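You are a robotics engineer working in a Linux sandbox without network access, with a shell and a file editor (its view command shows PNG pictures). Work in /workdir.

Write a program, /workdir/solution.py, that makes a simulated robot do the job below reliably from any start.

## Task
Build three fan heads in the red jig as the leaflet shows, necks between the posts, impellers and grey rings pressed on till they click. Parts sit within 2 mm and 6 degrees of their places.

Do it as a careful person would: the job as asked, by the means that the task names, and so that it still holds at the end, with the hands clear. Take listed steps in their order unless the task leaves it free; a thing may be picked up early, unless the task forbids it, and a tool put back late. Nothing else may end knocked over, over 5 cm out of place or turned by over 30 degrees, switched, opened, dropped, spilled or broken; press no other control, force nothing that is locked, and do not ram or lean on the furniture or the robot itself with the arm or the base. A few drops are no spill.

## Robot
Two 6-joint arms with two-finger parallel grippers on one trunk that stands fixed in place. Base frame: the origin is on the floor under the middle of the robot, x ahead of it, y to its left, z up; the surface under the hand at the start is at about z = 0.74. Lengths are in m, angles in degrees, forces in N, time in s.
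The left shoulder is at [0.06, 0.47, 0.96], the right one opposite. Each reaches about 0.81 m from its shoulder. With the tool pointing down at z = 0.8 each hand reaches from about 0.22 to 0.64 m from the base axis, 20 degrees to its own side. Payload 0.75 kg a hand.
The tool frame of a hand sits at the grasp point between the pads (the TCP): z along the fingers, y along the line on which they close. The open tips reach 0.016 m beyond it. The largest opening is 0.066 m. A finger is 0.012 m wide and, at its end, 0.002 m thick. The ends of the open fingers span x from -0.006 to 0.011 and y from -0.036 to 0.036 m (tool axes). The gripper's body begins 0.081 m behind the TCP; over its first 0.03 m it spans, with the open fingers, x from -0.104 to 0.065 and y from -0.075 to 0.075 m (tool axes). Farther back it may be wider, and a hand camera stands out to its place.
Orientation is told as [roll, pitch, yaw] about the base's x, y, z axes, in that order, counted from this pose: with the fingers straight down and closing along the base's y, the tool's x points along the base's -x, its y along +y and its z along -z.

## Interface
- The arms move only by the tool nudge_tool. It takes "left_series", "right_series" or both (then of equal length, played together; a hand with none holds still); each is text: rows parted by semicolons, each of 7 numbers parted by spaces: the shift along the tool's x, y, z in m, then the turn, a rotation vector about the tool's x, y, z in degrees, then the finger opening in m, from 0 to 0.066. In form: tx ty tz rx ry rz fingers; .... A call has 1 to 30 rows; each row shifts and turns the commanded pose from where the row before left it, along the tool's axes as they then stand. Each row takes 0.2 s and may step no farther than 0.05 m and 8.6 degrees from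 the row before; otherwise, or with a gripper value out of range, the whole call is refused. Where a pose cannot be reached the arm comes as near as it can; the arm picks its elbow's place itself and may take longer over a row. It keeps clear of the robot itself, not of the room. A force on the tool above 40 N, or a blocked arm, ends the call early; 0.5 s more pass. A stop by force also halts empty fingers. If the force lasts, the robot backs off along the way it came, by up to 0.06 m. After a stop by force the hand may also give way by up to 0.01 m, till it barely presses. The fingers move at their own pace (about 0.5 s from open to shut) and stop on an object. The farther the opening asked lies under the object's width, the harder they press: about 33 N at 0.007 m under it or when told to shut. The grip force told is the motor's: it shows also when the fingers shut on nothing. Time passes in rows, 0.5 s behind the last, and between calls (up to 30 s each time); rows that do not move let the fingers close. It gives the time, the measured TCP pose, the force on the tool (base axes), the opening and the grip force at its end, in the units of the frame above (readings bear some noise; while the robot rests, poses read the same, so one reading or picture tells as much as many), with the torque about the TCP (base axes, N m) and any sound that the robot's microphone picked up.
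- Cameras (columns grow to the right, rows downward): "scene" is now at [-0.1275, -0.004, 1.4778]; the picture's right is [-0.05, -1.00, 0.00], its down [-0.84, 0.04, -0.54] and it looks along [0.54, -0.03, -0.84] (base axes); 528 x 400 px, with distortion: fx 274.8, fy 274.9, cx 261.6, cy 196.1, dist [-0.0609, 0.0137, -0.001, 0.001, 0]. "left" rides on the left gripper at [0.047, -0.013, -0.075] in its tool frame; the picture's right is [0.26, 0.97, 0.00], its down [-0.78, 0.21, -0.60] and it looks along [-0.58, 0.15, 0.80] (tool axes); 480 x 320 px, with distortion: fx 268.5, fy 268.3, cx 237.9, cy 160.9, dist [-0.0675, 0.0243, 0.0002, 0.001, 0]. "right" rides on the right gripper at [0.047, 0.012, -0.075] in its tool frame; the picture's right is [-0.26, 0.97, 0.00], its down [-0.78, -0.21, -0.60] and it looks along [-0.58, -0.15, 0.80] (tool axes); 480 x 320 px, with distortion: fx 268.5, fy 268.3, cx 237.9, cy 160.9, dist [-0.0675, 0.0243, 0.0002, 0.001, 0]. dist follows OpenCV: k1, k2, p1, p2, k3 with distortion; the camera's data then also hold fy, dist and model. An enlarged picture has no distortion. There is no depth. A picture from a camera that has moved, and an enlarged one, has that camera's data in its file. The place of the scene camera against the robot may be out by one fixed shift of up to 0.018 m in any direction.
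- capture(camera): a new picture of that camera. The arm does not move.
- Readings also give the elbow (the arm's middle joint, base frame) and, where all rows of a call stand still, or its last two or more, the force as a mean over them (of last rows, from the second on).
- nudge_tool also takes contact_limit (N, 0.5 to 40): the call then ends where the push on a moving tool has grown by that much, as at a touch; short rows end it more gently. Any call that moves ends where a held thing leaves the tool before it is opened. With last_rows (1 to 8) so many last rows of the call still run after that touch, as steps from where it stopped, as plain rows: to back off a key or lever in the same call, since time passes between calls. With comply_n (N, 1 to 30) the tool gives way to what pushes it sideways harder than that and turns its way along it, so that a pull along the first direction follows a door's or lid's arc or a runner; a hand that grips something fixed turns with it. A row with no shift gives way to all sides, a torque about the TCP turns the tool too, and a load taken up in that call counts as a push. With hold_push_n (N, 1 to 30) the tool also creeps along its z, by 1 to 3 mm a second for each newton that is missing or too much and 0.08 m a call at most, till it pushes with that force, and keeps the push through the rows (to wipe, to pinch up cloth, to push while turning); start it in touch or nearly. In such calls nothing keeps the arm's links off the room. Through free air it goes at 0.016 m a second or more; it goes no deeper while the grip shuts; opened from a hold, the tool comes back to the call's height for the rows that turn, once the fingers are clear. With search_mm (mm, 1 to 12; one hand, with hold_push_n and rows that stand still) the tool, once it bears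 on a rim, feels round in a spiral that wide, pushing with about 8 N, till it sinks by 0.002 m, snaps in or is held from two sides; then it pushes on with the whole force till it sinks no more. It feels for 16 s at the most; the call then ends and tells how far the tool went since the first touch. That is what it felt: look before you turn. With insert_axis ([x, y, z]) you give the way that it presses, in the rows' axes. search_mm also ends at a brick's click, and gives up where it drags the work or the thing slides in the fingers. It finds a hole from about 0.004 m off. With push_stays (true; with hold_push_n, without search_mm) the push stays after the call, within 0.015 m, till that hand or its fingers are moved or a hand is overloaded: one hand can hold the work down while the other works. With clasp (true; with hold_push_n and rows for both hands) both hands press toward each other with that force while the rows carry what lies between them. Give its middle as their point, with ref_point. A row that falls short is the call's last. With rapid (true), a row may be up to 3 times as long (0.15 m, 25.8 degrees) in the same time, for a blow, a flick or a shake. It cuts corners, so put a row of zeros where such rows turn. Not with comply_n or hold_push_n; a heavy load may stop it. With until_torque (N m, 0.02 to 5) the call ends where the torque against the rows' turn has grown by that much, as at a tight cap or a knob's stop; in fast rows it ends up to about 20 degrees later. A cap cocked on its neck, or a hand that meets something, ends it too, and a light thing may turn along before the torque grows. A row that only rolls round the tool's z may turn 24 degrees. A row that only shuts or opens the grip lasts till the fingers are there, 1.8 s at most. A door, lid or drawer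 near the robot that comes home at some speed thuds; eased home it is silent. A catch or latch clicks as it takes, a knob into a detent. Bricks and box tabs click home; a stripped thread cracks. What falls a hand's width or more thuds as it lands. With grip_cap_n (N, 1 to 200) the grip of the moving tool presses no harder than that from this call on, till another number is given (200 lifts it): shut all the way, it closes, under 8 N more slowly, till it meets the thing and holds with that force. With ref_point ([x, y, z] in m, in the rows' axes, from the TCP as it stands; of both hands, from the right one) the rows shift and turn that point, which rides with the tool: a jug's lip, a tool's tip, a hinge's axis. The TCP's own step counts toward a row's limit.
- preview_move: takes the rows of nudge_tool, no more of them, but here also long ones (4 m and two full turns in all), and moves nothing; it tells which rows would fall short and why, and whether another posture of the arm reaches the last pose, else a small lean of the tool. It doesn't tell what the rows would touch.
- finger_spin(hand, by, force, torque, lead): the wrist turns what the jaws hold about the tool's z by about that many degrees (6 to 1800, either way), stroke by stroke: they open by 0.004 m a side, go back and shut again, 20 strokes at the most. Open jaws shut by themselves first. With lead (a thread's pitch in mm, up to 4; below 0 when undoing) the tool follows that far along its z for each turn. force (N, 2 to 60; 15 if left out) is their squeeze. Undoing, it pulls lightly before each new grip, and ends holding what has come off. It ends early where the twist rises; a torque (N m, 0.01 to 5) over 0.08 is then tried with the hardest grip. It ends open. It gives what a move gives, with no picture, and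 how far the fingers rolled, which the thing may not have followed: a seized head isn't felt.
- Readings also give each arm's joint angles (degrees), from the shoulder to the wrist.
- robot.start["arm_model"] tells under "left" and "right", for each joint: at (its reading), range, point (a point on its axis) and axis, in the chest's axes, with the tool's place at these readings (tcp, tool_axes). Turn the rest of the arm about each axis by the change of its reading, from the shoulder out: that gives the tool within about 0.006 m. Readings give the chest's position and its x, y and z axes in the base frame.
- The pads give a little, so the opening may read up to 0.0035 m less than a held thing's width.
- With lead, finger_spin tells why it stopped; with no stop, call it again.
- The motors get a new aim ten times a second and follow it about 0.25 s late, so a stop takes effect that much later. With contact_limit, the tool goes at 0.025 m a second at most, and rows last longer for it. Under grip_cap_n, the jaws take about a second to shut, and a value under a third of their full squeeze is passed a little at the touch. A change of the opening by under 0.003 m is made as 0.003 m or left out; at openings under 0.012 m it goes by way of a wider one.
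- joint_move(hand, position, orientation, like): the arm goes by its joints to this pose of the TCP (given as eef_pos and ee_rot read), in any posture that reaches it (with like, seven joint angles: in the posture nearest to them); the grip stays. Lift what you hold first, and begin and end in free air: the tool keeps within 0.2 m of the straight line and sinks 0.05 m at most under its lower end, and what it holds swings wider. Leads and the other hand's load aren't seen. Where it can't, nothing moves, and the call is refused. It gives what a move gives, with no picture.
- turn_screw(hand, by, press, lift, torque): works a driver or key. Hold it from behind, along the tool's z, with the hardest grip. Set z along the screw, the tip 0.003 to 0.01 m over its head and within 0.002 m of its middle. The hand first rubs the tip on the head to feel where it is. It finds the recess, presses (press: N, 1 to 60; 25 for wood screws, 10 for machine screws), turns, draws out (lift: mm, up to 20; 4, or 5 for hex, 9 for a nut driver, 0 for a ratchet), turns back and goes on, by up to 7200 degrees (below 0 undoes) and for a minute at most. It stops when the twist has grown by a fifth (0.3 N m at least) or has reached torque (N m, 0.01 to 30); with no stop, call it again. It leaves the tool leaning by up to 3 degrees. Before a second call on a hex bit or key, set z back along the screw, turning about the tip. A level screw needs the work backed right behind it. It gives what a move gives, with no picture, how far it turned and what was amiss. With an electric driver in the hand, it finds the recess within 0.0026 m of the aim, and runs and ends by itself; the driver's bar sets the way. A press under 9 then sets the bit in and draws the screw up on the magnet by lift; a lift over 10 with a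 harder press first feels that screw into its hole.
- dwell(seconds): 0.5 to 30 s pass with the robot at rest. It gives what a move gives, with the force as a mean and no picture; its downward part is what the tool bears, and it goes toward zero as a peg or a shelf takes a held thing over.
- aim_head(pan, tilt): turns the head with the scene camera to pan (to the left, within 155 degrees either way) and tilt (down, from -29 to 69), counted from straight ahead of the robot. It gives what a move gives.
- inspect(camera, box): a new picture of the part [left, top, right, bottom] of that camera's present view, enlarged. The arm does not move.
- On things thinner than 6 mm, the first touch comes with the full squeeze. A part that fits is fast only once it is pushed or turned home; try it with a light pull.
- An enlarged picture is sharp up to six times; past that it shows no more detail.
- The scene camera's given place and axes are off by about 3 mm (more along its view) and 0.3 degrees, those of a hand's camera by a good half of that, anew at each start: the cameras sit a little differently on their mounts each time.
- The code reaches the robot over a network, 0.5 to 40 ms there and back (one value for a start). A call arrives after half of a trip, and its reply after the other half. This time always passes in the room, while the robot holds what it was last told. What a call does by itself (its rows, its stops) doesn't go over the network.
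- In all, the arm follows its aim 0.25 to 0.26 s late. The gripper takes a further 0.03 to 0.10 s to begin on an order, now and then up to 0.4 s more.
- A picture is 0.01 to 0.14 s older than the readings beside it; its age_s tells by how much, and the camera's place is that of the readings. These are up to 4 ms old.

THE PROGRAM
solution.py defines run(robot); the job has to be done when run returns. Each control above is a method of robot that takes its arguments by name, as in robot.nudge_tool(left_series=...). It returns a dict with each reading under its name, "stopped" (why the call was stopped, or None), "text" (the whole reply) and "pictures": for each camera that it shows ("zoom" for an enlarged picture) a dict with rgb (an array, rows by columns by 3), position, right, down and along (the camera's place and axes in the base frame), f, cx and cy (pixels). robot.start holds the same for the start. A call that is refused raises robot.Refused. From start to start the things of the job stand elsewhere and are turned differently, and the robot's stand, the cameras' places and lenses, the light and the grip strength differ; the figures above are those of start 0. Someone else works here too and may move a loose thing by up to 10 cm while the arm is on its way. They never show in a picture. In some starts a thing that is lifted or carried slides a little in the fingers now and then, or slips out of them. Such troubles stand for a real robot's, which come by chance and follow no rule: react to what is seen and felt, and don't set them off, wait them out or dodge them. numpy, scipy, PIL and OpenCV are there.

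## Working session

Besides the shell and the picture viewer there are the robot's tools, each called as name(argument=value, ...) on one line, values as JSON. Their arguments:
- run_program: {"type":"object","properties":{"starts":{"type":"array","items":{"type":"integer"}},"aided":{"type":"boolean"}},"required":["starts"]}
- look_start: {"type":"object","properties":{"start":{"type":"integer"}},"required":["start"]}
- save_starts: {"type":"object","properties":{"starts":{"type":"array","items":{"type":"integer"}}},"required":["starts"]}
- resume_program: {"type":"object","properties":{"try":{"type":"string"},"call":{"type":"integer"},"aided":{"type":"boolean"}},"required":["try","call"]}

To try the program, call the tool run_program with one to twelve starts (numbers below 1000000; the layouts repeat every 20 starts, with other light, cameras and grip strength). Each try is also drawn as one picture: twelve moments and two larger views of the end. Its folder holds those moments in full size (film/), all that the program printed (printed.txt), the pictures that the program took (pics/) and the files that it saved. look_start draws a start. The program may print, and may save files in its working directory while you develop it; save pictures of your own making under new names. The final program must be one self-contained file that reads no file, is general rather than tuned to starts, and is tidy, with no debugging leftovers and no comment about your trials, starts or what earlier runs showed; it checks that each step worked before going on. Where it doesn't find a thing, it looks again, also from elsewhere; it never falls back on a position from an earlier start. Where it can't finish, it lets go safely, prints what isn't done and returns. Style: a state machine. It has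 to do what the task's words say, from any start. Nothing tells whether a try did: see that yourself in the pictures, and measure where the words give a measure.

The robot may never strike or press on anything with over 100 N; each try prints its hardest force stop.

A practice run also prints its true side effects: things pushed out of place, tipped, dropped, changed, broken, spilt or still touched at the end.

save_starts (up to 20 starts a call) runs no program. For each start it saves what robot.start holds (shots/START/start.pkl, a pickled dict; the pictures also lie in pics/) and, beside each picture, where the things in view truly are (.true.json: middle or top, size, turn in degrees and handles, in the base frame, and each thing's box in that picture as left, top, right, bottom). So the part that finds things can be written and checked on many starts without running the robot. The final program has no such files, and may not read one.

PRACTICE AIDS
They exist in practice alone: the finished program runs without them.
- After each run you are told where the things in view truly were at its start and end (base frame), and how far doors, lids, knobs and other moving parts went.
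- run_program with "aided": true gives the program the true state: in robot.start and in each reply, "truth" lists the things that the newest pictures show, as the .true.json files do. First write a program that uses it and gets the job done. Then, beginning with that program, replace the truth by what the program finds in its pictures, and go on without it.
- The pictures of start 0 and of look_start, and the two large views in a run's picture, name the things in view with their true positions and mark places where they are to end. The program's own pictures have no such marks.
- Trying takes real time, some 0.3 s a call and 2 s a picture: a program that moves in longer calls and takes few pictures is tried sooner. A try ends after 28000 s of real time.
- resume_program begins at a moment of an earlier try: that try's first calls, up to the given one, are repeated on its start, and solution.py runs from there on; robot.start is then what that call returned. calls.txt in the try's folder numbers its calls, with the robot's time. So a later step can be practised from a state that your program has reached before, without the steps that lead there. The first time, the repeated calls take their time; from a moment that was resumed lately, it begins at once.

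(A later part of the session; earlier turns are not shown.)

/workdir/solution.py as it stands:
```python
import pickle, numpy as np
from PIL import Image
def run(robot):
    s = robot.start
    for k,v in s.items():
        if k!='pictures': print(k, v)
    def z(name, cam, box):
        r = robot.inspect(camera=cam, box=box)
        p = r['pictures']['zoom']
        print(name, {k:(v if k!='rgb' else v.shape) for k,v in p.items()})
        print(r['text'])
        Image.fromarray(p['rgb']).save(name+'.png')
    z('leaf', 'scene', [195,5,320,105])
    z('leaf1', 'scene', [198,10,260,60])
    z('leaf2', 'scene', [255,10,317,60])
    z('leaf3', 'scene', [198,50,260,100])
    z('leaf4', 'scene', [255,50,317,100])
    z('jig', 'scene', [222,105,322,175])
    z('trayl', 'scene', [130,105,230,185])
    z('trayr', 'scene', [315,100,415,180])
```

View /tmp/a.png

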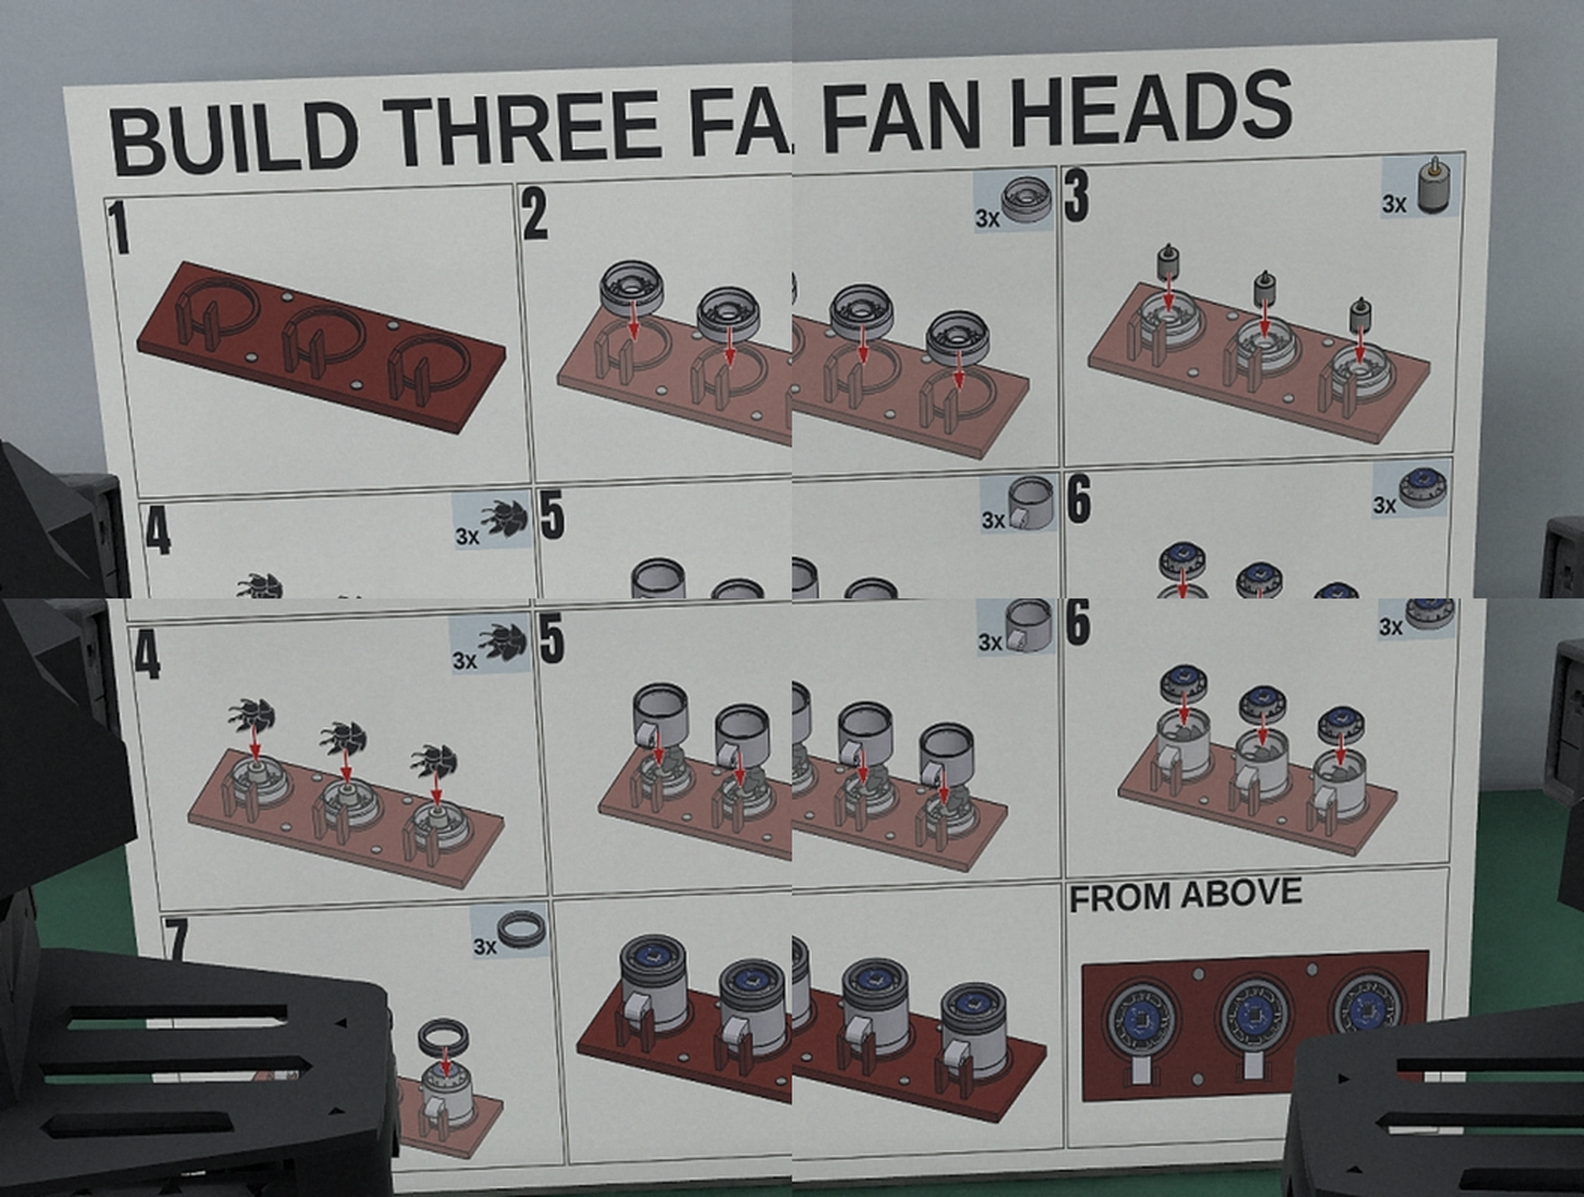

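View /tmp/b.png

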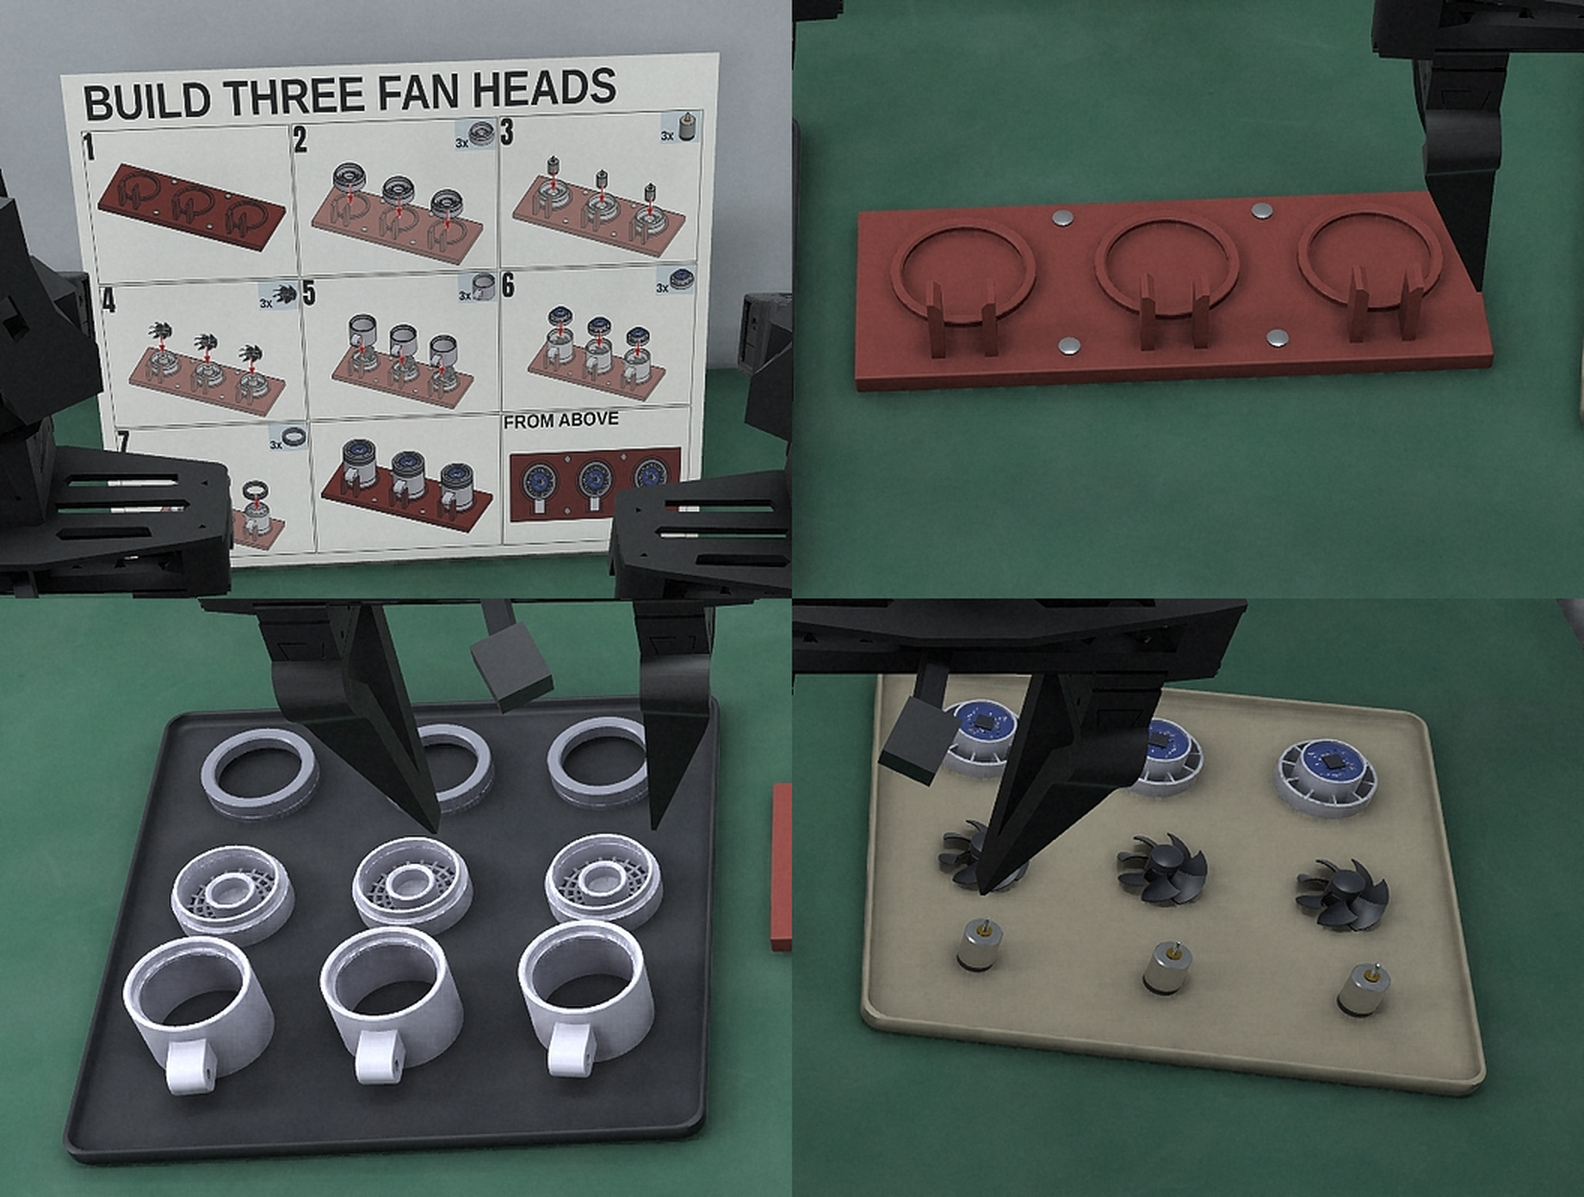

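```bash
cd /workdir; python3 -c "
from PIL import Image
import pickle
W=Image.new('RGB',(4*450,5*260))
for i in range(20):
    s=pickle.load(open(f'shots/{i}/start.pkl','rb'))
    m=Image.fromarray(s['pictures']['scene']['rgb']).crop((90,0,440,210)).resize((450,260),Image.LANCZOS)
    W.paste(m,((i%4)*450,(i//4)*260))
    print(i, s['head pan, tilt'], s['left_eef_pos'], s['right_eef_pos'], s['chest position'], s['pictures']['scene']['position'])
W.save('/tmp/a.png')
"
python3 - <<'EOF'
import json,collections
for i in range(20):
    T={}
    for c in ('scene','left','right'):
        for t in json.load(open(f'/workdir/shots/{i}/pics/000_{c}.true.json'))['things']:
            T[(t['name'],tuple(t['centre']))]=t
    d=collections.defaultdict(list)
    for (n,c),t in sorted(T.items()): d[n].append((c[0],c[1])+((t['yaw'],) if 'barrel' in n else ()))
    print(i, set(t['foot_top_z'][0] for t in T.values()))
    if i<8:
        for n in d: print('   ',n,d[n])
EOF
```

```text
0 [-2.9, 57.1] [0.331, 0.1236, 1.0485] [0.313, -0.164, 1.0395] [0.0, 0.0001, 0.96] [-0.1275 -0.004   1.4778]
1 [3.2, 45.8] [0.3258, 0.1361, 0.987] [0.3376, -0.1022, 1.0358] [-0.0, 0.0, 0.9599] [-0.1139  0.0051  1.495 ]
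2 [2.4, 48.0] [0.3575, 0.2162, 1.039] [0.3318, -0.1217, 1.0519] [-0.0, -0.0001, 0.9599] [-0.1163  0.0038  1.4915]
3 [-8.3, 51.6] [0.3221, 0.1467, 1.0318] [0.3252, -0.1366, 1.0459] [-0.0001, -0.0, 0.9601] [-0.1212 -0.0125  1.4858]
4 [7.8, 50.7] [0.3229, 0.1446, 1.0373] [0.3937, -0.136, 0.9641] [-0.0002, -0.0001, 0.96] [-0.1201  0.0118  1.4872]
5 [2.7, 47.5] [0.3465, 0.2347, 1.0674] [0.3263, -0.1347, 1.0257] [-0.0, 0.0001, 0.9599] [-0.1157  0.0044  1.4922]
6 [-3.2, 49.4] [0.3347, 0.1154, 1.0447] [0.3241, -0.1393, 0.9995] [0.0, -0.0, 0.9599] [-0.1179 -0.0049  1.4893]
7 [3.4, 57.6] [0.3604, 0.2114, 1.004] [0.3236, -0.1401, 1.0021] [0.0001, -0.0, 0.9599] [-0.1281  0.0047  1.4772]
8 [-7.2, 60.4] [0.3377, 0.1027, 1.0009] [0.311, -0.1679, 1.0546] [-0.0002, -0.0002, 0.96] [-0.1326 -0.0095  1.4734]
9 [-12.1, 54.3] [0.3319, 0.1219, 1.05] [0.335, -0.1102, 1.0396] [-0.0, -0.0001, 0.9598] [-0.1256 -0.0175  1.4818]
10 [-7.5, 37.0] [0.4129, 0.238, 1.0056] [0.3836, -0.161, 0.9643] [0.0001, -0.0001, 0.96] [-0.1066 -0.0132  1.51  ]
11 [-5.2, 41.9] [0.3145, 0.1625, 1.0622] [0.2739, -0.0928, 1.0737] [0.0001, 0.0, 0.96] [-0.1103 -0.0089  1.5015]
12 [2.0, 40.2] [0.2968, 0.194, 1.091] [0.3355, -0.1073, 1.0113] [0.0001, -0.0001, 0.9596] [-0.1084  0.0035  1.5044]
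13 [7.4, 47.7] [0.3532, 0.2239, 1.0522] [0.3436, -0.0755, 1.0283] [0.0002, -0.0, 0.9601] [-0.1166  0.0118  1.4919]
14 [-9.2, 44.9] [0.3127, 0.1668, 1.0474] [0.2619, -0.1231, 1.071] [-0.0001, 0.0001, 0.96] [-0.1141 -0.015   1.4964]
15 [5.2, 47.6] [0.319, 0.1532, 1.0196] [0.3273, -0.1312, 0.9897] [-0.0001, -0.0, 0.96] [-0.1161  0.0083  1.4921]
16 [-5.4, 43.6] [0.3288, 0.131, 1.0101] [0.3645, -0.2036, 1.0419] [0.0001, 0.0002, 0.9601] [-0.1119 -0.009   1.4987]
17 [-7.1, 54.2] [0.3324, 0.1207, 0.9911] [0.3225, -0.1448, 0.995] [0.0, 0.0002, 0.96] [-0.1242 -0.0103  1.4819]
18 [8.1, 59.8] [0.3149, 0.1623, 1.0639] [0.343, -0.0777, 1.0344] [-0.0001, -0.0, 0.9602] [-0.1319  0.0108  1.4742]
19 [4.7, 48.6] [0.3251, 0.1388, 1.0091] [0.2718, -0.0982, 1.0828] [-0.0001, -0.0001, 0.9598] [-0.1171  0.0074  1.4906]
0 {0.744}
    black impeller [(0.58, -0.405), (0.594, -0.317)]
    circuit board carrier [(0.64, -0.506), (0.66, -0.42), (0.679, -0.333)]
    grey front ring [(0.655, 0.258), (0.656, 0.172)]
    head barrel [(0.48, 0.347, -85.0), (0.481, 0.169, -97.0), (0.481, 0.259, -91.0)]
    rear grille [(0.57, 0.167), (0.571, 0.349), (0.572, 0.261)]
    small motor [(0.489, -0.479), (0.508, -0.388), (0.528, -0.301)]
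1 {0.744}
    black impeller [(0.515, -0.296), (0.526, -0.384)]
    circuit board carrier [(0.601, -0.286), (0.608, -0.376), (0.612, -0.464)]
    grey front ring [(0.64, 0.3), (0.648, 0.214)]
    head barrel [(0.458, 0.374, -81.0), (0.467, 0.287, -87.0), (0.473, 0.198, -92.0)]
    rear grille [(0.549, 0.384), (0.557, 0.296), (0.562, 0.202)]
    small motor [(0.447, -0.298), (0.453, -0.388), (0.46, -0.48)]
2 {0.744}
    black impeller [(0.537, -0.239), (0.539, -0.328)]
    circuit board carrier [(0.616, -0.416), (0.621, -0.328), (0.624, -0.238)]
    grey front ring [(0.584, 0.236), (0.611, 0.318)]
    head barrel [(0.417, 0.292, -116.0), (0.447, 0.376, -111.0), (0.475, 0.459, -105.0)]
    rear grille [(0.5, 0.26), (0.534, 0.348), (0.562, 0.431)]
    small motor [(0.464, -0.416), (0.466, -0.324), (0.469, -0.235)]
3 {0.744}
    black impeller [(0.457, -0.276), (0.477, -0.363)]
    circuit board carrier [(0.542, -0.258), (0.558, -0.346), (0.571, -0.433)]
    grey front ring [(0.587, 0.308), (0.592, 0.222)]
    head barrel [(0.407, 0.388, -83.0), (0.413, 0.301, -89.0), (0.417, 0.211, -94.0)]
    rear grille [(0.498, 0.395), (0.503, 0.307), (0.505, 0.213)]
    small motor [(0.389, -0.286), (0.405, -0.374), (0.422, -0.465)]
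4 {0.744}
    black impeller [(0.592, -0.343), (0.604, -0.255)]
    circuit board carrier [(0.654, -0.443), (0.673, -0.357), (0.69, -0.269)]
    grey front ring [(0.692, 0.314), (0.697, 0.228)]
    head barrel [(0.513, 0.395, -83.0), (0.519, 0.307, -89.0), (0.522, 0.218, -94.0)]
    rear grille [(0.604, 0.401), (0.609, 0.313), (0.611, 0.219)]
    small motor [(0.503, -0.418), (0.52, -0.328), (0.538, -0.24)]
5 {0.744}
    black impeller [(0.519, -0.37), (0.539, -0.283)]
    circuit board carrier [(0.572, -0.475), (0.598, -0.391), (0.624, -0.305)]
    grey front ring [(0.632, 0.365), (0.645, 0.279)]
    head barrel [(0.446, 0.428, -77.0), (0.46, 0.341, -84.0), (0.472, 0.253, -89.0)]
    rear grille [(0.536, 0.443), (0.549, 0.356), (0.56, 0.263)]
    small motor [(0.424, -0.437), (0.449, -0.348), (0.475, -0.262)]
6 {0.744}
    black impeller [(0.451, -0.354), (0.498, -0.43)]
    circuit board carrier [(0.526, -0.31), (0.569, -0.388), (0.61, -0.467)]
    grey front ring [(0.524, 0.179), (0.545, 0.263)]
    head barrel [(0.354, 0.22, -111.0), (0.376, 0.307, -106.0), (0.397, 0.392, -100.0)]
    rear grille [(0.439, 0.196), (0.465, 0.287), (0.485, 0.372)]
    small motor [(0.391, -0.385), (0.433, -0.464), (0.478, -0.544)]
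7 {0.744}
    black impeller [(0.518, -0.283), (0.559, -0.363)]
    circuit board carrier [(0.597, -0.245), (0.633, -0.327), (0.667, -0.409)]
    grey front ring [(0.585, 0.228), (0.608, 0.311)]
    head barrel [(0.416, 0.276, -113.0), (0.442, 0.361, -108.0), (0.465, 0.446, -102.0)]
    rear grille [(0.5, 0.248), (0.529, 0.338), (0.553, 0.422)]
    small motor [(0.455, -0.309), (0.491, -0.391), (0.529, -0.475)]
8 {0.744}
9 {0.744}
10 {0.744}
11 {0.744}
12 {0.744}
13 {0.744}
14 {0.744}
15 {0.744}
16 {0.744}
17 {0.744}
18 {0.744}
19 {0.744}
```

View /tmp/a.png

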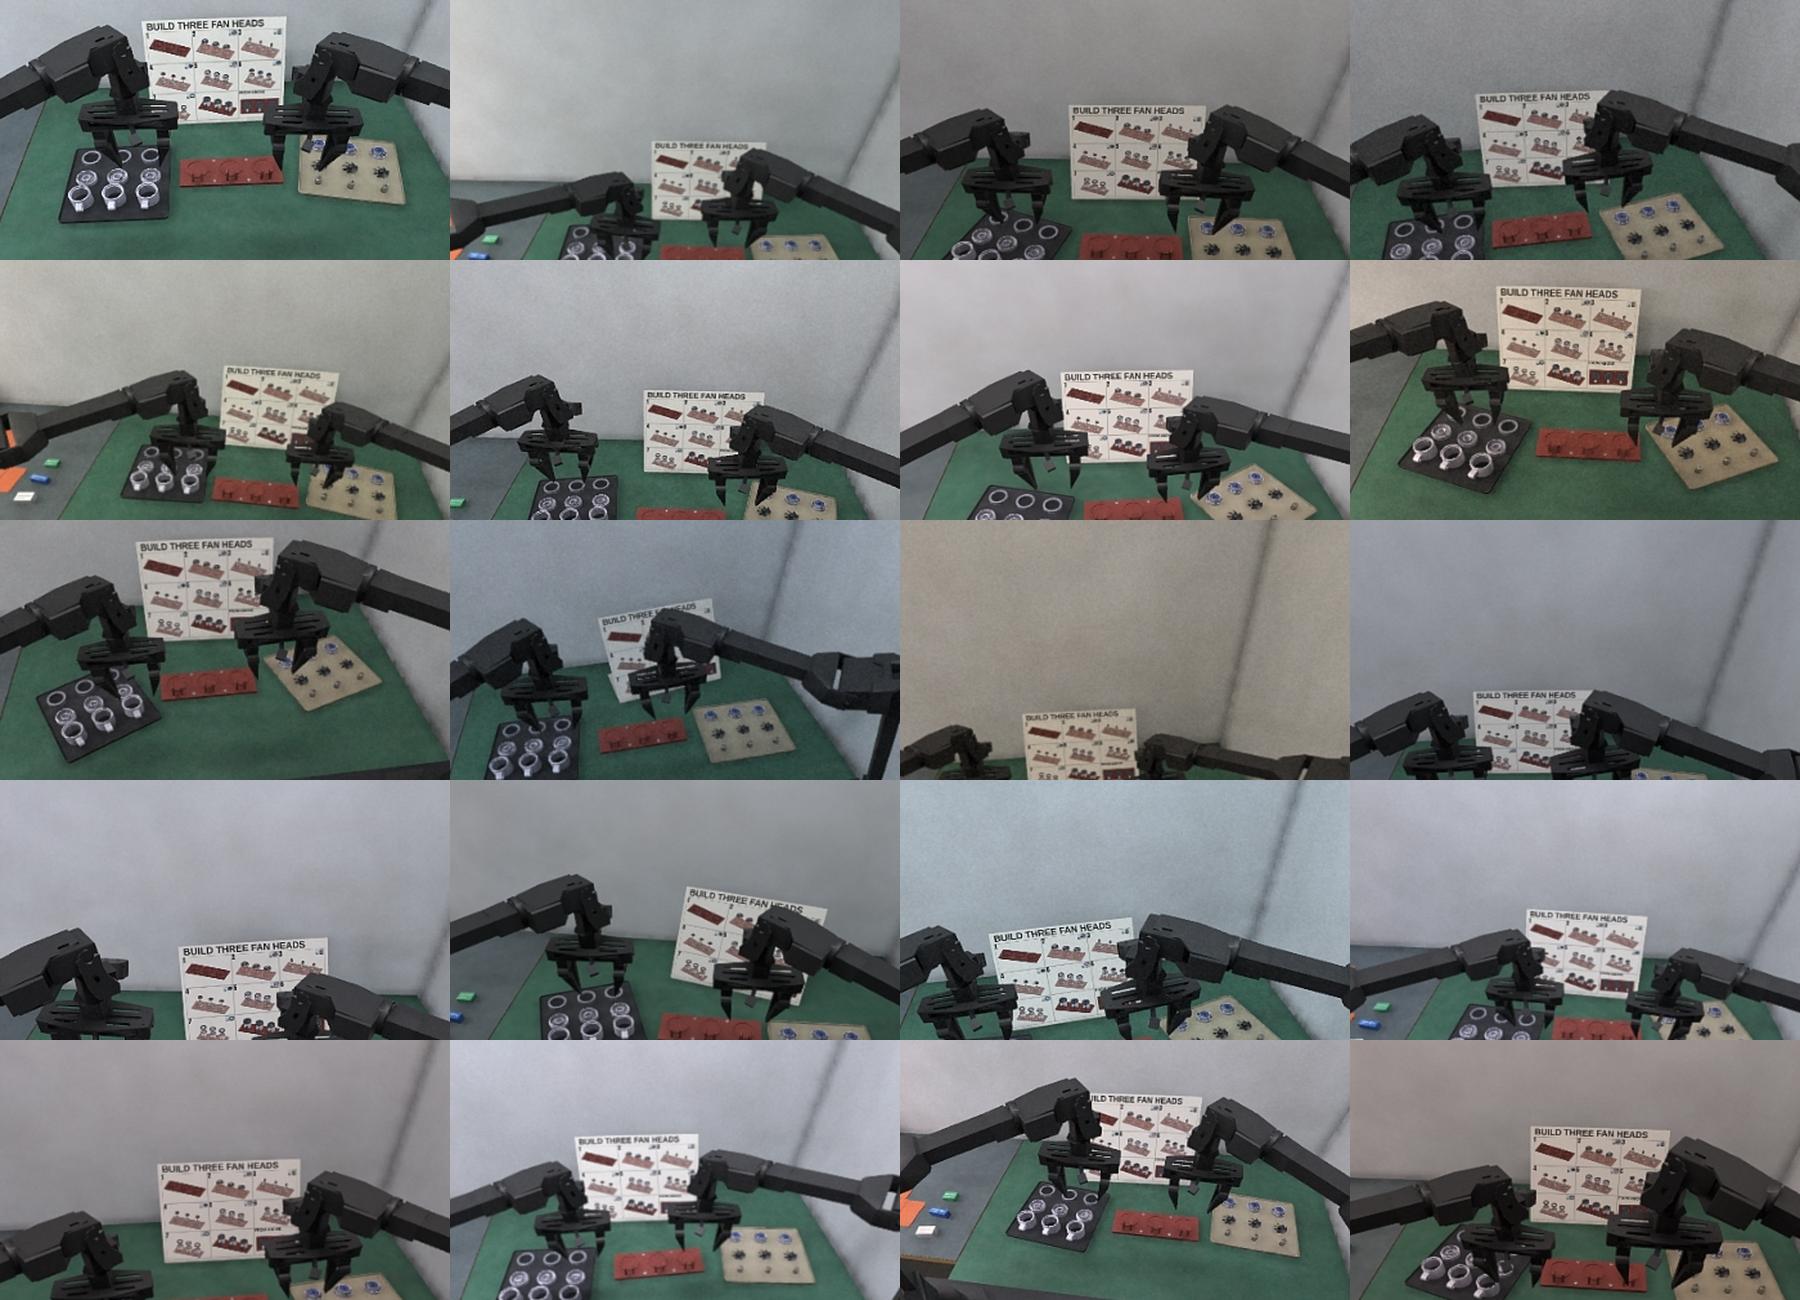

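```bash
mkdir -p /workdir/dev; cd /workdir; cat > dev/xlib.py <<'EOF'
import pickle, time, numpy as np
from PIL import Image
from scipy.spatial.transform import Rotation as Rot
R0=np.diag([-1.,1,-1])
def Rrpy(r): return Rot.from_euler('xyz',r,degrees=True).as_matrix()@R0
def rpy(R): return Rot.from_matrix(R@R0.T).as_euler('xyz',degrees=True)
class X:
    def __init__(s,robot):
        s.r=robot; s.last=robot.start; s.log=[('start',{},robot.start)]
        s.cmd={h:(np.array(robot.start[h+'_eef_pos']),Rrpy(robot.start[h+'_ee_rot'])) for h in('left','right')}
        s.w={h:0.066 for h in ('left','right')}
    def call(s,name,**k):
        t=time.time()
        o=getattr(s.r,name)(**k)
        s.log.append((name,k,o))
        if 'left_eef_pos' in o: s.last=o
        s.dt=time.time()-t
        return o
    def pose(s,h): return np.array(s.last[h+'_eef_pos']),Rrpy(s.last[h+'_ee_rot'])
    def rows(s,h,p,R,w,step=0.04,n=None,frm=None):
        p0,Ra=frm if frm is not None else s.cmd[h]
        rv=Rot.from_matrix(Ra.T@R).as_rotvec()
        n=n or max(1,int(np.ceil(max(np.linalg.norm(p-p0)/step,np.degrees(np.linalg.norm(rv))/8))))
        out=[];Rc=Ra
        for i in range(n):
            out.append(list(Rc.T@(p-p0)/n)+list(np.degrees(rv/n))+[w])
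            Rc=Rc@Rot.from_rotvec(rv/n).as_matrix()
        return out
    def send(s,h,rows,**k):
        return s.call('nudge_tool',**{h+'_series':'; '.join(' '.join('%.6f'%v for v in r) for r in rows)},**k)
    def go(s,h,p,r=None,w=None,step=0.04,n=None,meas=False,**k):
        R=s.cmd[h][1] if r is None else (Rrpy(r) if np.ndim(r)==1 else r)
        if w is not None: s.w[h]=w
        p=np.array(p,float)
        o=s.send(h,s.rows(h,p,R,s.w[h],step,n,s.pose(h) if meas else None),**k)
        s.cmd[h]=(p,R)
        s.show(h,o)
        return o
    def show(s,h,o,tag=''):
        print(tag,'t',o['t'],'cmd',np.round(s.cmd[h][0],4),np.round(rpy(s.cmd[h][1]),1),'got',o[h+'_eef_pos'],o[h+'_ee_rot'],'F',o[h+'_wrist_force'],'w',o[h+'_width'],o[h+'_gripper_force'],o['stopped'],list(o.get('pictures',{})),'dt %.1f'%s.dt)
    def save(s,n='log.pkl'): pickle.dump(s.log,open(n,'wb'))
EOF
cat > dev/e1.py <<'EOF'
def run(robot):
    x=X(robot)
    o=x.go('left',[0.42,0.16,0.95],[0,0,0]); print(o['text']); print(o.keys())
    for i in range(3):
        o=x.send('left',[[0,0,0,0,0,0,0.066]]); x.show('left',o,'zero')
    o=x.go('left',[0.44,0.10,0.90],[0,0,0])
    o=x.go('left',[0.50,0.0,0.86],[0,0,0])
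    o=x.call('capture',camera='left'); print(o['text'],x.dt,o.keys())
    o=x.call('capture',camera='scene'); print(o['text'],x.dt)
    for i in range(8):
        o=x.go('left',x.cmd['left'][0]+[0.001,0,0])
    for i in range(8):
        o=x.go('left',x.cmd['left'][0]+[-0.001,0,0])
    for i in range(5):
        o=x.go('left',x.cmd['left'][0]+[0,0,-0.002])
    o=x.call('inspect',camera='left',box=[120,80,360,240]); print(o['text'],x.dt)
    x.save()
EOF
cat dev/xlib.py dev/e1.py > solution.py
```

```text
(no output)
```

run_program(starts=[0], aided=true)

```text
start 0: the program ran to its end; ended at 22 s after 30 calls; force stops 0; side effects: none; picture: runs/003_start0/film.png
truly, at the start (base frame, m): rear grille middle [0.57, 0.167, 0.752], turned -80.0 degrees; small motor middle [0.528, -0.301, 0.758], turned 22.0 degrees; head barrel middle [0.481, 0.169, 0.762], turned -97.0 degrees; circuit board carrier middle [0.679, -0.333, 0.752], turned 156.0 degrees; rear grille middle [0.572, 0.261, 0.752], turned -57.0 degrees; small motor middle [0.508, -0.388, 0.758], turned 31.0 degrees; head barrel middle [0.481, 0.259, 0.762], turned -91.0 degrees; circuit board carrier middle [0.66, -0.42, 0.752], turned -26.0 degrees; rear grille middle [0.571, 0.349, 0.752], turned 111.0 degrees; small motor middle [0.489, -0.479, 0.758], turned -77.0 degrees; head barrel middle [0.48, 0.347, 0.762], turned -85.0 degrees; circuit board carrier middle [0.64, -0.506, 0.752], turned -79.0 degrees; black impeller middle [0.594, -0.317, 0.752], turned 83.0 degrees; grey front ring middle [0.656, 0.172, 0.75], turned -120.0 degrees; black impeller middle [0.58, -0.405, 0.752], turned 151.0 degrees; grey front ring middle [0.655, 0.258, 0.75], turned -95.0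 degrees
truly, at the end (base frame, m): rear grille middle [0.57, 0.167, 0.752], turned -80.0 degrees; small motor middle [0.528, -0.301, 0.758], turned 22.0 degrees; head barrel middle [0.481, 0.169, 0.762], turned -97.0 degrees; circuit board carrier middle [0.679, -0.333, 0.752], turned 156.0 degrees; rear grille middle [0.572, 0.261, 0.752], turned -57.0 degrees; small motor middle [0.508, -0.388, 0.758], turned 31.0 degrees; head barrel middle [0.481, 0.259, 0.762], turned -91.0 degrees; circuit board carrier middle [0.66, -0.42, 0.752], turned -26.0 degrees; rear grille middle [0.571, 0.349, 0.752], turned 111.0 degrees; small motor middle [0.489, -0.479, 0.758], turned -77.0 degrees; head barrel middle [0.48, 0.347, 0.762], turned -85.0 degrees; circuit board carrier middle [0.64, -0.506, 0.752], turned -79.0 degrees; black impeller middle [0.594, -0.317, 0.752], turned 83.0 degrees; grey front ring middle [0.656, 0.172, 0.75], turned -120.0 degrees; black impeller middle [0.58, -0.405, 0.752], turned 151.0 degrees; grey front ring middle [0.655, 0.258, 0.75], turned -95.0 degrees
4 0.    0.86 ] [0. 0. 0.] got [0.4753, 0.0461, 0.879] [-0.1, 0.3, -0.2] F [-2.3, 2.8, 1.6] w 0.066 0.1 None [] dt 0.4
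 t 9.9 cmd [0.505 0.    0.86 ] [0. 0. 0.] got [0.4753, 0.046, 0.8786] [0.0, 0.3, -0.2] F [-1.7, 2.9, 1.9] w 0.066 0.1 None [] dt 0.4
 t 10.6 cmd [0.506 0.    0.86 ] [0. 0. 0.] got [0.4753, 0.046, 0.8786] [-0.1, 0.3, -0.2] F [-3.5, 2.1, 2.4] w 0.066 0.1 None [] dt 0.4
 t 11.3 cmd [0.507 0.    0.86 ] [0. 0. 0.] got [0.4753, 0.046, 0.8786] [-0.1, 0.2, -0.1] F [-2.4, 2.3, 1.6] w 0.066 0.1 None [] dt 0.4
 t 12.1 cmd [0.508 0.    0.86 ] [0. 0. 0.] got [0.4753, 0.0459, 0.8782] [0.0, 0.3, -0.1] F [-2.4, 2.1, 2.1] w 0.066 0.1 None [] dt 0.5
 t 12.8 cmd [0.507 0.    0.86 ] [0. 0. 0.] got [0.4754, 0.0459, 0.8781] [0.0, 0.3, -0.1] F [-1.4, 1.7, 1.0] w 0.066 0.0 None [] dt 0.4
 t 13.6 cmd [0.506 0.    0.86 ] [0. 0. 0.] got [0.4754, 0.0463, 0.8754] [0.2, 0.4, -0.1] F [1.3, -0.8, -0.3] w 0.066 0.1 None [] dt 0.4
 t 14.3 cmd [0.505 0.    0.86 ] [0. 0. 0.] got [0.4738, 0.0477, 0.8654] [0.7, 1.0, -0.1] F [9.9, -9.3, -2.1] w 0.066 0.0 None [] dt 0.4
 t 15.1 cmd [0.504 0.    0.86 ] [0. 0. 0.] got [0.4733, 0.0485, 0.8637] [0.8, 1.1, -0.1] F [12.7, -11.4, -2.0] w 0.066 0.1 None [] dt 0.4
 t 15.8 cmd [0.503 0.    0.86 ] [0. 0. 0.] got [0.4727, 0.0492, 0.8648] [0.8, 1.1, -0.1] F [13.8, -14.1, -1.4] w 0.066 0.1 None [] dt 0.4
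 t 16.5 cmd [0.502 0.    0.86 ] [0. 0. 0.] got [0.4725, 0.0493, 0.8643] [0.8, 1.1, -0.1] F [14.7, -14.0, -0.5] w 0.066 0.0 None [] dt 0.4
 t 17.3 cmd [0.501 0.    0.86 ] [0. 0. 0.] got [0.4711, 0.0492, 0.8636] [0.8, 1.1, -0.1] F [16.7, -15.9, -1.1] w 0.066 0.1 None [] dt 0.6
 t 18.0 cmd [0.5  0.   0.86] [0. 0. 0.] got [0.4699, 0.0492, 0.8646] [0.8, 1.1, -0.1] F [16.9, -15.2, -0.3] w 0.066 0.0 None [] dt 0.4
 t 18.8 cmd [0.5   0.    0.858] [0. 0. 0.] got [0.4696, 0.0494, 0.862] [0.8, 1.1, -0.1] F [16.4, -16.6, -1.0] w 0.066 0.0 None [] dt 0.4
 t 19.5 cmd [0.5   0.    0.856] [0. 0. 0.] got [0.4696, 0.0485, 0.8614] [0.7, 1.0, -0.1] F [16.2, -15.9, -0.4] w 0.066 0.1 None [] dt 0.4
 t 20.2 cmd [0.5   0.    0.854] [0. 0. 0.] got [0.4693, 0.0487, 0.8602] [0.8, 1.0, -0.1] F [11.4, -11.4, -1.9] w 0.066 0.0 None [] dt 0.4
 t 21.0 cmd [0.5   0.    0.852] [0. 0. 0.] got [0.469, 0.0489, 0.8564] [0.8, 1.1, -0.1] F [18.1, -17.3, -1.8] w 0.066 0.0 None [] dt 0.4
 t 21.7 cmd [0.5  0.   0.85] [0. 0. 0.] got [0.469, 0.0488, 0.8556] [0.8, 1.0, -0.1] F [16.2, -15.9, -0.2] w 0.066 0.1 None [] dt 0.4
1.96 times; it has an f, cx and cy of its own 0.44307613372802734
```

```bash
cd /workdir/runs/003_start0; cat printed.txt | cut -c1-260| head -70; ls . pics; cat calls.txt | head
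```

```text
 t 1.4 cmd [0.42 0.16 0.95] [0. 0. 0.] got [0.4203, 0.1586, 0.9561] [-0.4, -0.2, 0.2] F [1.9, -2.3, 3.9] w 0.066 0.0 None [] dt 0.7
t: 1.4
left_eef_pos: [0.4203, 0.1586, 0.9561]
left_ee_rot: [-0.4, -0.2, 0.2]
left_wrist_force: [1.9, -2.3, 3.9]
left_torque: [0.14, 0.07, 0.12]
left_width: 0.066
left_gripper_force: 0.0
left_joint angles: [40.8, 24.7, 0.0, 75.2, 0.2, 79.7, 40.9]
left_elbow: [0.196, 0.353, 1.2079]
right_eef_pos: [0.3128, -0.1642, 1.0395]
right_ee_rot: [-0.9, 0.8, 0.2]
right_wrist_force: [0.4, 0.2, -0.4]
right_torque: [-0.05, 0.08, 0.06]
right_width: 0.066
right_gripper_force: 0.2
right_joint angles: [50.4, 8.1, 0.0, 83.6, 0.1, 89.5, 50.1]
right_elbow: [0.125, -0.392, 1.2491]
left joints allow a turn about the tool's z of: [210.0, -130.0]
chest position: [0.0, 0.0001, 0.96]
chest axes: [[1.0, 0.0, 0.0], [0.0, 1.0, 0.0], [0.0, 0.0, 1.0]]
head pan, tilt: [-2.9, 57.1]
dict_keys(['stopped', 'text', 't', 'left_eef_pos', 'left_ee_rot', 'left_wrist_force', 'left_torque', 'left_width', 'left_gripper_force', 'left_joint angles', 'left_elbow', 'right_eef_pos', 'right_ee_rot', 'right_wrist_force', 'right_torque', 'right_width', 'ri
zero t 2.2 cmd [0.42 0.16 0.95] [0. 0. 0.] got [0.4199, 0.158, 0.9553] [-0.6, -0.1, 0.2] F [0.0, -2.2, 3.8] w 0.066 0.1 None [] dt 0.3
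zero t 2.9 cmd [0.42 0.16 0.95] [0. 0. 0.] got [0.4198, 0.1581, 0.9551] [-0.6, -0.1, 0.2] F [1.0, -2.2, 3.3] w 0.066 0.0 None [] dt 0.4
zero t 3.7 cmd [0.42 0.16 0.95] [0. 0. 0.] got [0.4198, 0.1581, 0.955] [-0.5, 0.0, 0.2] F [-0.5, -0.2, 2.7] w 0.066 0.1 None [] dt 0.3
 t 4.8 cmd [0.44 0.1  0.9 ] [0. 0. 0.] got [0.439, 0.1031, 0.9008] [-0.1, 0.5, -0.2] F [-10.4, 11.6, -1.7] w 0.066 0.0 None [] dt 0.6
 t 6.1 cmd [0.5  0.   0.86] [0. 0. 0.] got [0.4751, 0.0465, 0.8791] [0.0, 0.3, -0.2] F [-4.7, 4.7, 2.1] w 0.066 0.0 None [] dt 0.6
taken 0.4986271858215332 dict_keys(['stopped', 'text', 'taken', 'truth', 'pictures'])
taken 0.4335975646972656
 t 6.9 cmd [0.501 0.    0.86 ] [0. 0. 0.] got [0.4751, 0.0464, 0.8793] [0.0, 0.3, -0.1] F [-3.1, 3.9, 1.4] w 0.066 0.0 None [] dt 0.4
 t 7.6 cmd [0.502 0.    0.86 ] [0. 0. 0.] got [0.4753, 0.0461, 0.8787] [-0.1, 0.3, -0.2] F [-3.1, 3.7, 1.8] w 0.066 0.0 None [] dt 0.4
 t 8.4 cmd [0.503 0.    0.86 ] [0. 0. 0.] got [0.4753, 0.046, 0.8787] [-0.1, 0.2, -0.2] F [-2.4, 3.1, 1.6] w 0.066 0.0 None [] dt 0.4
 t 9.1 cmd [0.504 0.    0.86 ] [0. 0. 0.] got [0.4753, 0.0461, 0.879] [-0.1, 0.3, -0.2] F [-2.3, 2.8, 1.6] w 0.066 0.1 None [] dt 0.4
 t 9.9 cmd [0.505 0.    0.86 ] [0. 0. 0.] got [0.4753, 0.046, 0.8786] [0.0, 0.3, -0.2] F [-1.7, 2.9, 1.9] w 0.066 0.1 None [] dt 0.4
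 t 10.6 cmd [0.506 0.    0.86 ] [0. 0. 0.] got [0.4753, 0.046, 0.8786] [-0.1, 0.3, -0.2] F [-3.5, 2.1, 2.4] w 0.066 0.1 None [] dt 0.4
 t 11.3 cmd [0.507 0.    0.86 ] [0. 0. 0.] got [0.4753, 0.046, 0.8786] [-0.1, 0.2, -0.1] F [-2.4, 2.3, 1.6] w 0.066 0.1 None [] dt 0.4
 t 12.1 cmd [0.508 0.    0.86 ] [0. 0. 0.] got [0.4753, 0.0459, 0.8782] [0.0, 0.3, -0.1] F [-2.4, 2.1, 2.1] w 0.066 0.1 None [] dt 0.5
 t 12.8 cmd [0.507 0.    0.86 ] [0. 0. 0.] got [0.4754, 0.0459, 0.8781] [0.0, 0.3, -0.1] F [-1.4, 1.7, 1.0] w 0.066 0.0 None [] dt 0.4
 t 13.6 cmd [0.506 0.    0.86 ] [0. 0. 0.] got [0.4754, 0.0463, 0.8754] [0.2, 0.4, -0.1] F [1.3, -0.8, -0.3] w 0.066 0.1 None [] dt 0.4
 t 14.3 cmd [0.505 0.    0.86 ] [0. 0. 0.] got [0.4738, 0.0477, 0.8654] [0.7, 1.0, -0.1] F [9.9, -9.3, -2.1] w 0.066 0.0 None [] dt 0.4
 t 15.1 cmd [0.504 0.    0.86 ] [0. 0. 0.] got [0.4733, 0.0485, 0.8637] [0.8, 1.1, -0.1] F [12.7, -11.4, -2.0] w 0.066 0.1 None [] dt 0.4
 t 15.8 cmd [0.503 0.    0.86 ] [0. 0. 0.] got [0.4727, 0.0492, 0.8648] [0.8, 1.1, -0.1] F [13.8, -14.1, -1.4] w 0.066 0.1 None [] dt 0.4
 t 16.5 cmd [0.502 0.    0.86 ] [0. 0. 0.] got [0.4725, 0.0493, 0.8643] [0.8, 1.1, -0.1] F [14.7, -14.0, -0.5] w 0.066 0.0 None [] dt 0.4
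 t 17.3 cmd [0.501 0.    0.86 ] [0. 0. 0.] got [0.4711, 0.0492, 0.8636] [0.8, 1.1, -0.1] F [16.7, -15.9, -1.1] w 0.066 0.1 None [] dt 0.6
 t 18.0 cmd [0.5  0.   0.86] [0. 0. 0.] got [0.4699, 0.0492, 0.8646] [0.8, 1.1, -0.1] F [16.9, -15.2, -0.3] w 0.066 0.0 None [] dt 0.4
 t 18.8 cmd [0.5   0.    0.858] [0. 0. 0.] got [0.4696, 0.0494, 0.862] [0.8, 1.1, -0.1] F [16.4, -16.6, -1.0] w 0.066 0.0 None [] dt 0.4
 t 19.5 cmd [0.5   0.    0.856] [0. 0. 0.] got [0.4696, 0.0485, 0.8614] [0.7, 1.0, -0.1] F [16.2, -15.9, -0.4] w 0.066 0.1 None [] dt 0.4
 t 20.2 cmd [0.5   0.    0.854] [0. 0. 0.] got [0.4693, 0.0487, 0.8602] [0.8, 1.0, -0.1] F [11.4, -11.4, -1.9] w 0.066 0.0 None [] dt 0.4
 t 21.0 cmd [0.5   0.    0.852] [0. 0. 0.] got [0.469, 0.0489, 0.8564] [0.8, 1.1, -0.1] F [18.1, -17.3, -1.8] w 0.066 0.0 None [] dt 0.4
 t 21.7 cmd [0.5  0.   0.85] [0. 0. 0.] got [0.469, 0.0488, 0.8556] [0.8, 1.0, -0.1] F [16.2, -15.9, -0.2] w 0.066 0.1 None [] dt 0.4
1.96 times; it has an f, cx and cy of its own 0.44307613372802734
.:
calls.txt
film
film.png
log.pkl
pics
printed.txt
solution.py

pics:
000_left.json
000_left.png
000_right.json
000_right.png
000_scene.json
000_scene.png
008_left.json
008_left.png
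009_scene.json
009_scene.png
034_zoom.json
034_zoom.png
1 1.4 s nudge_tool
2 2.2 s nudge_tool
3 2.9 s nudge_tool
4 3.7 s nudge_tool
5 4.8 s nudge_tool
6 6.1 s nudge_tool
7 6.1 s capture
8 6.1 s capture
9 6.9 s nudge_tool
10 7.6 s nudge_tool
```

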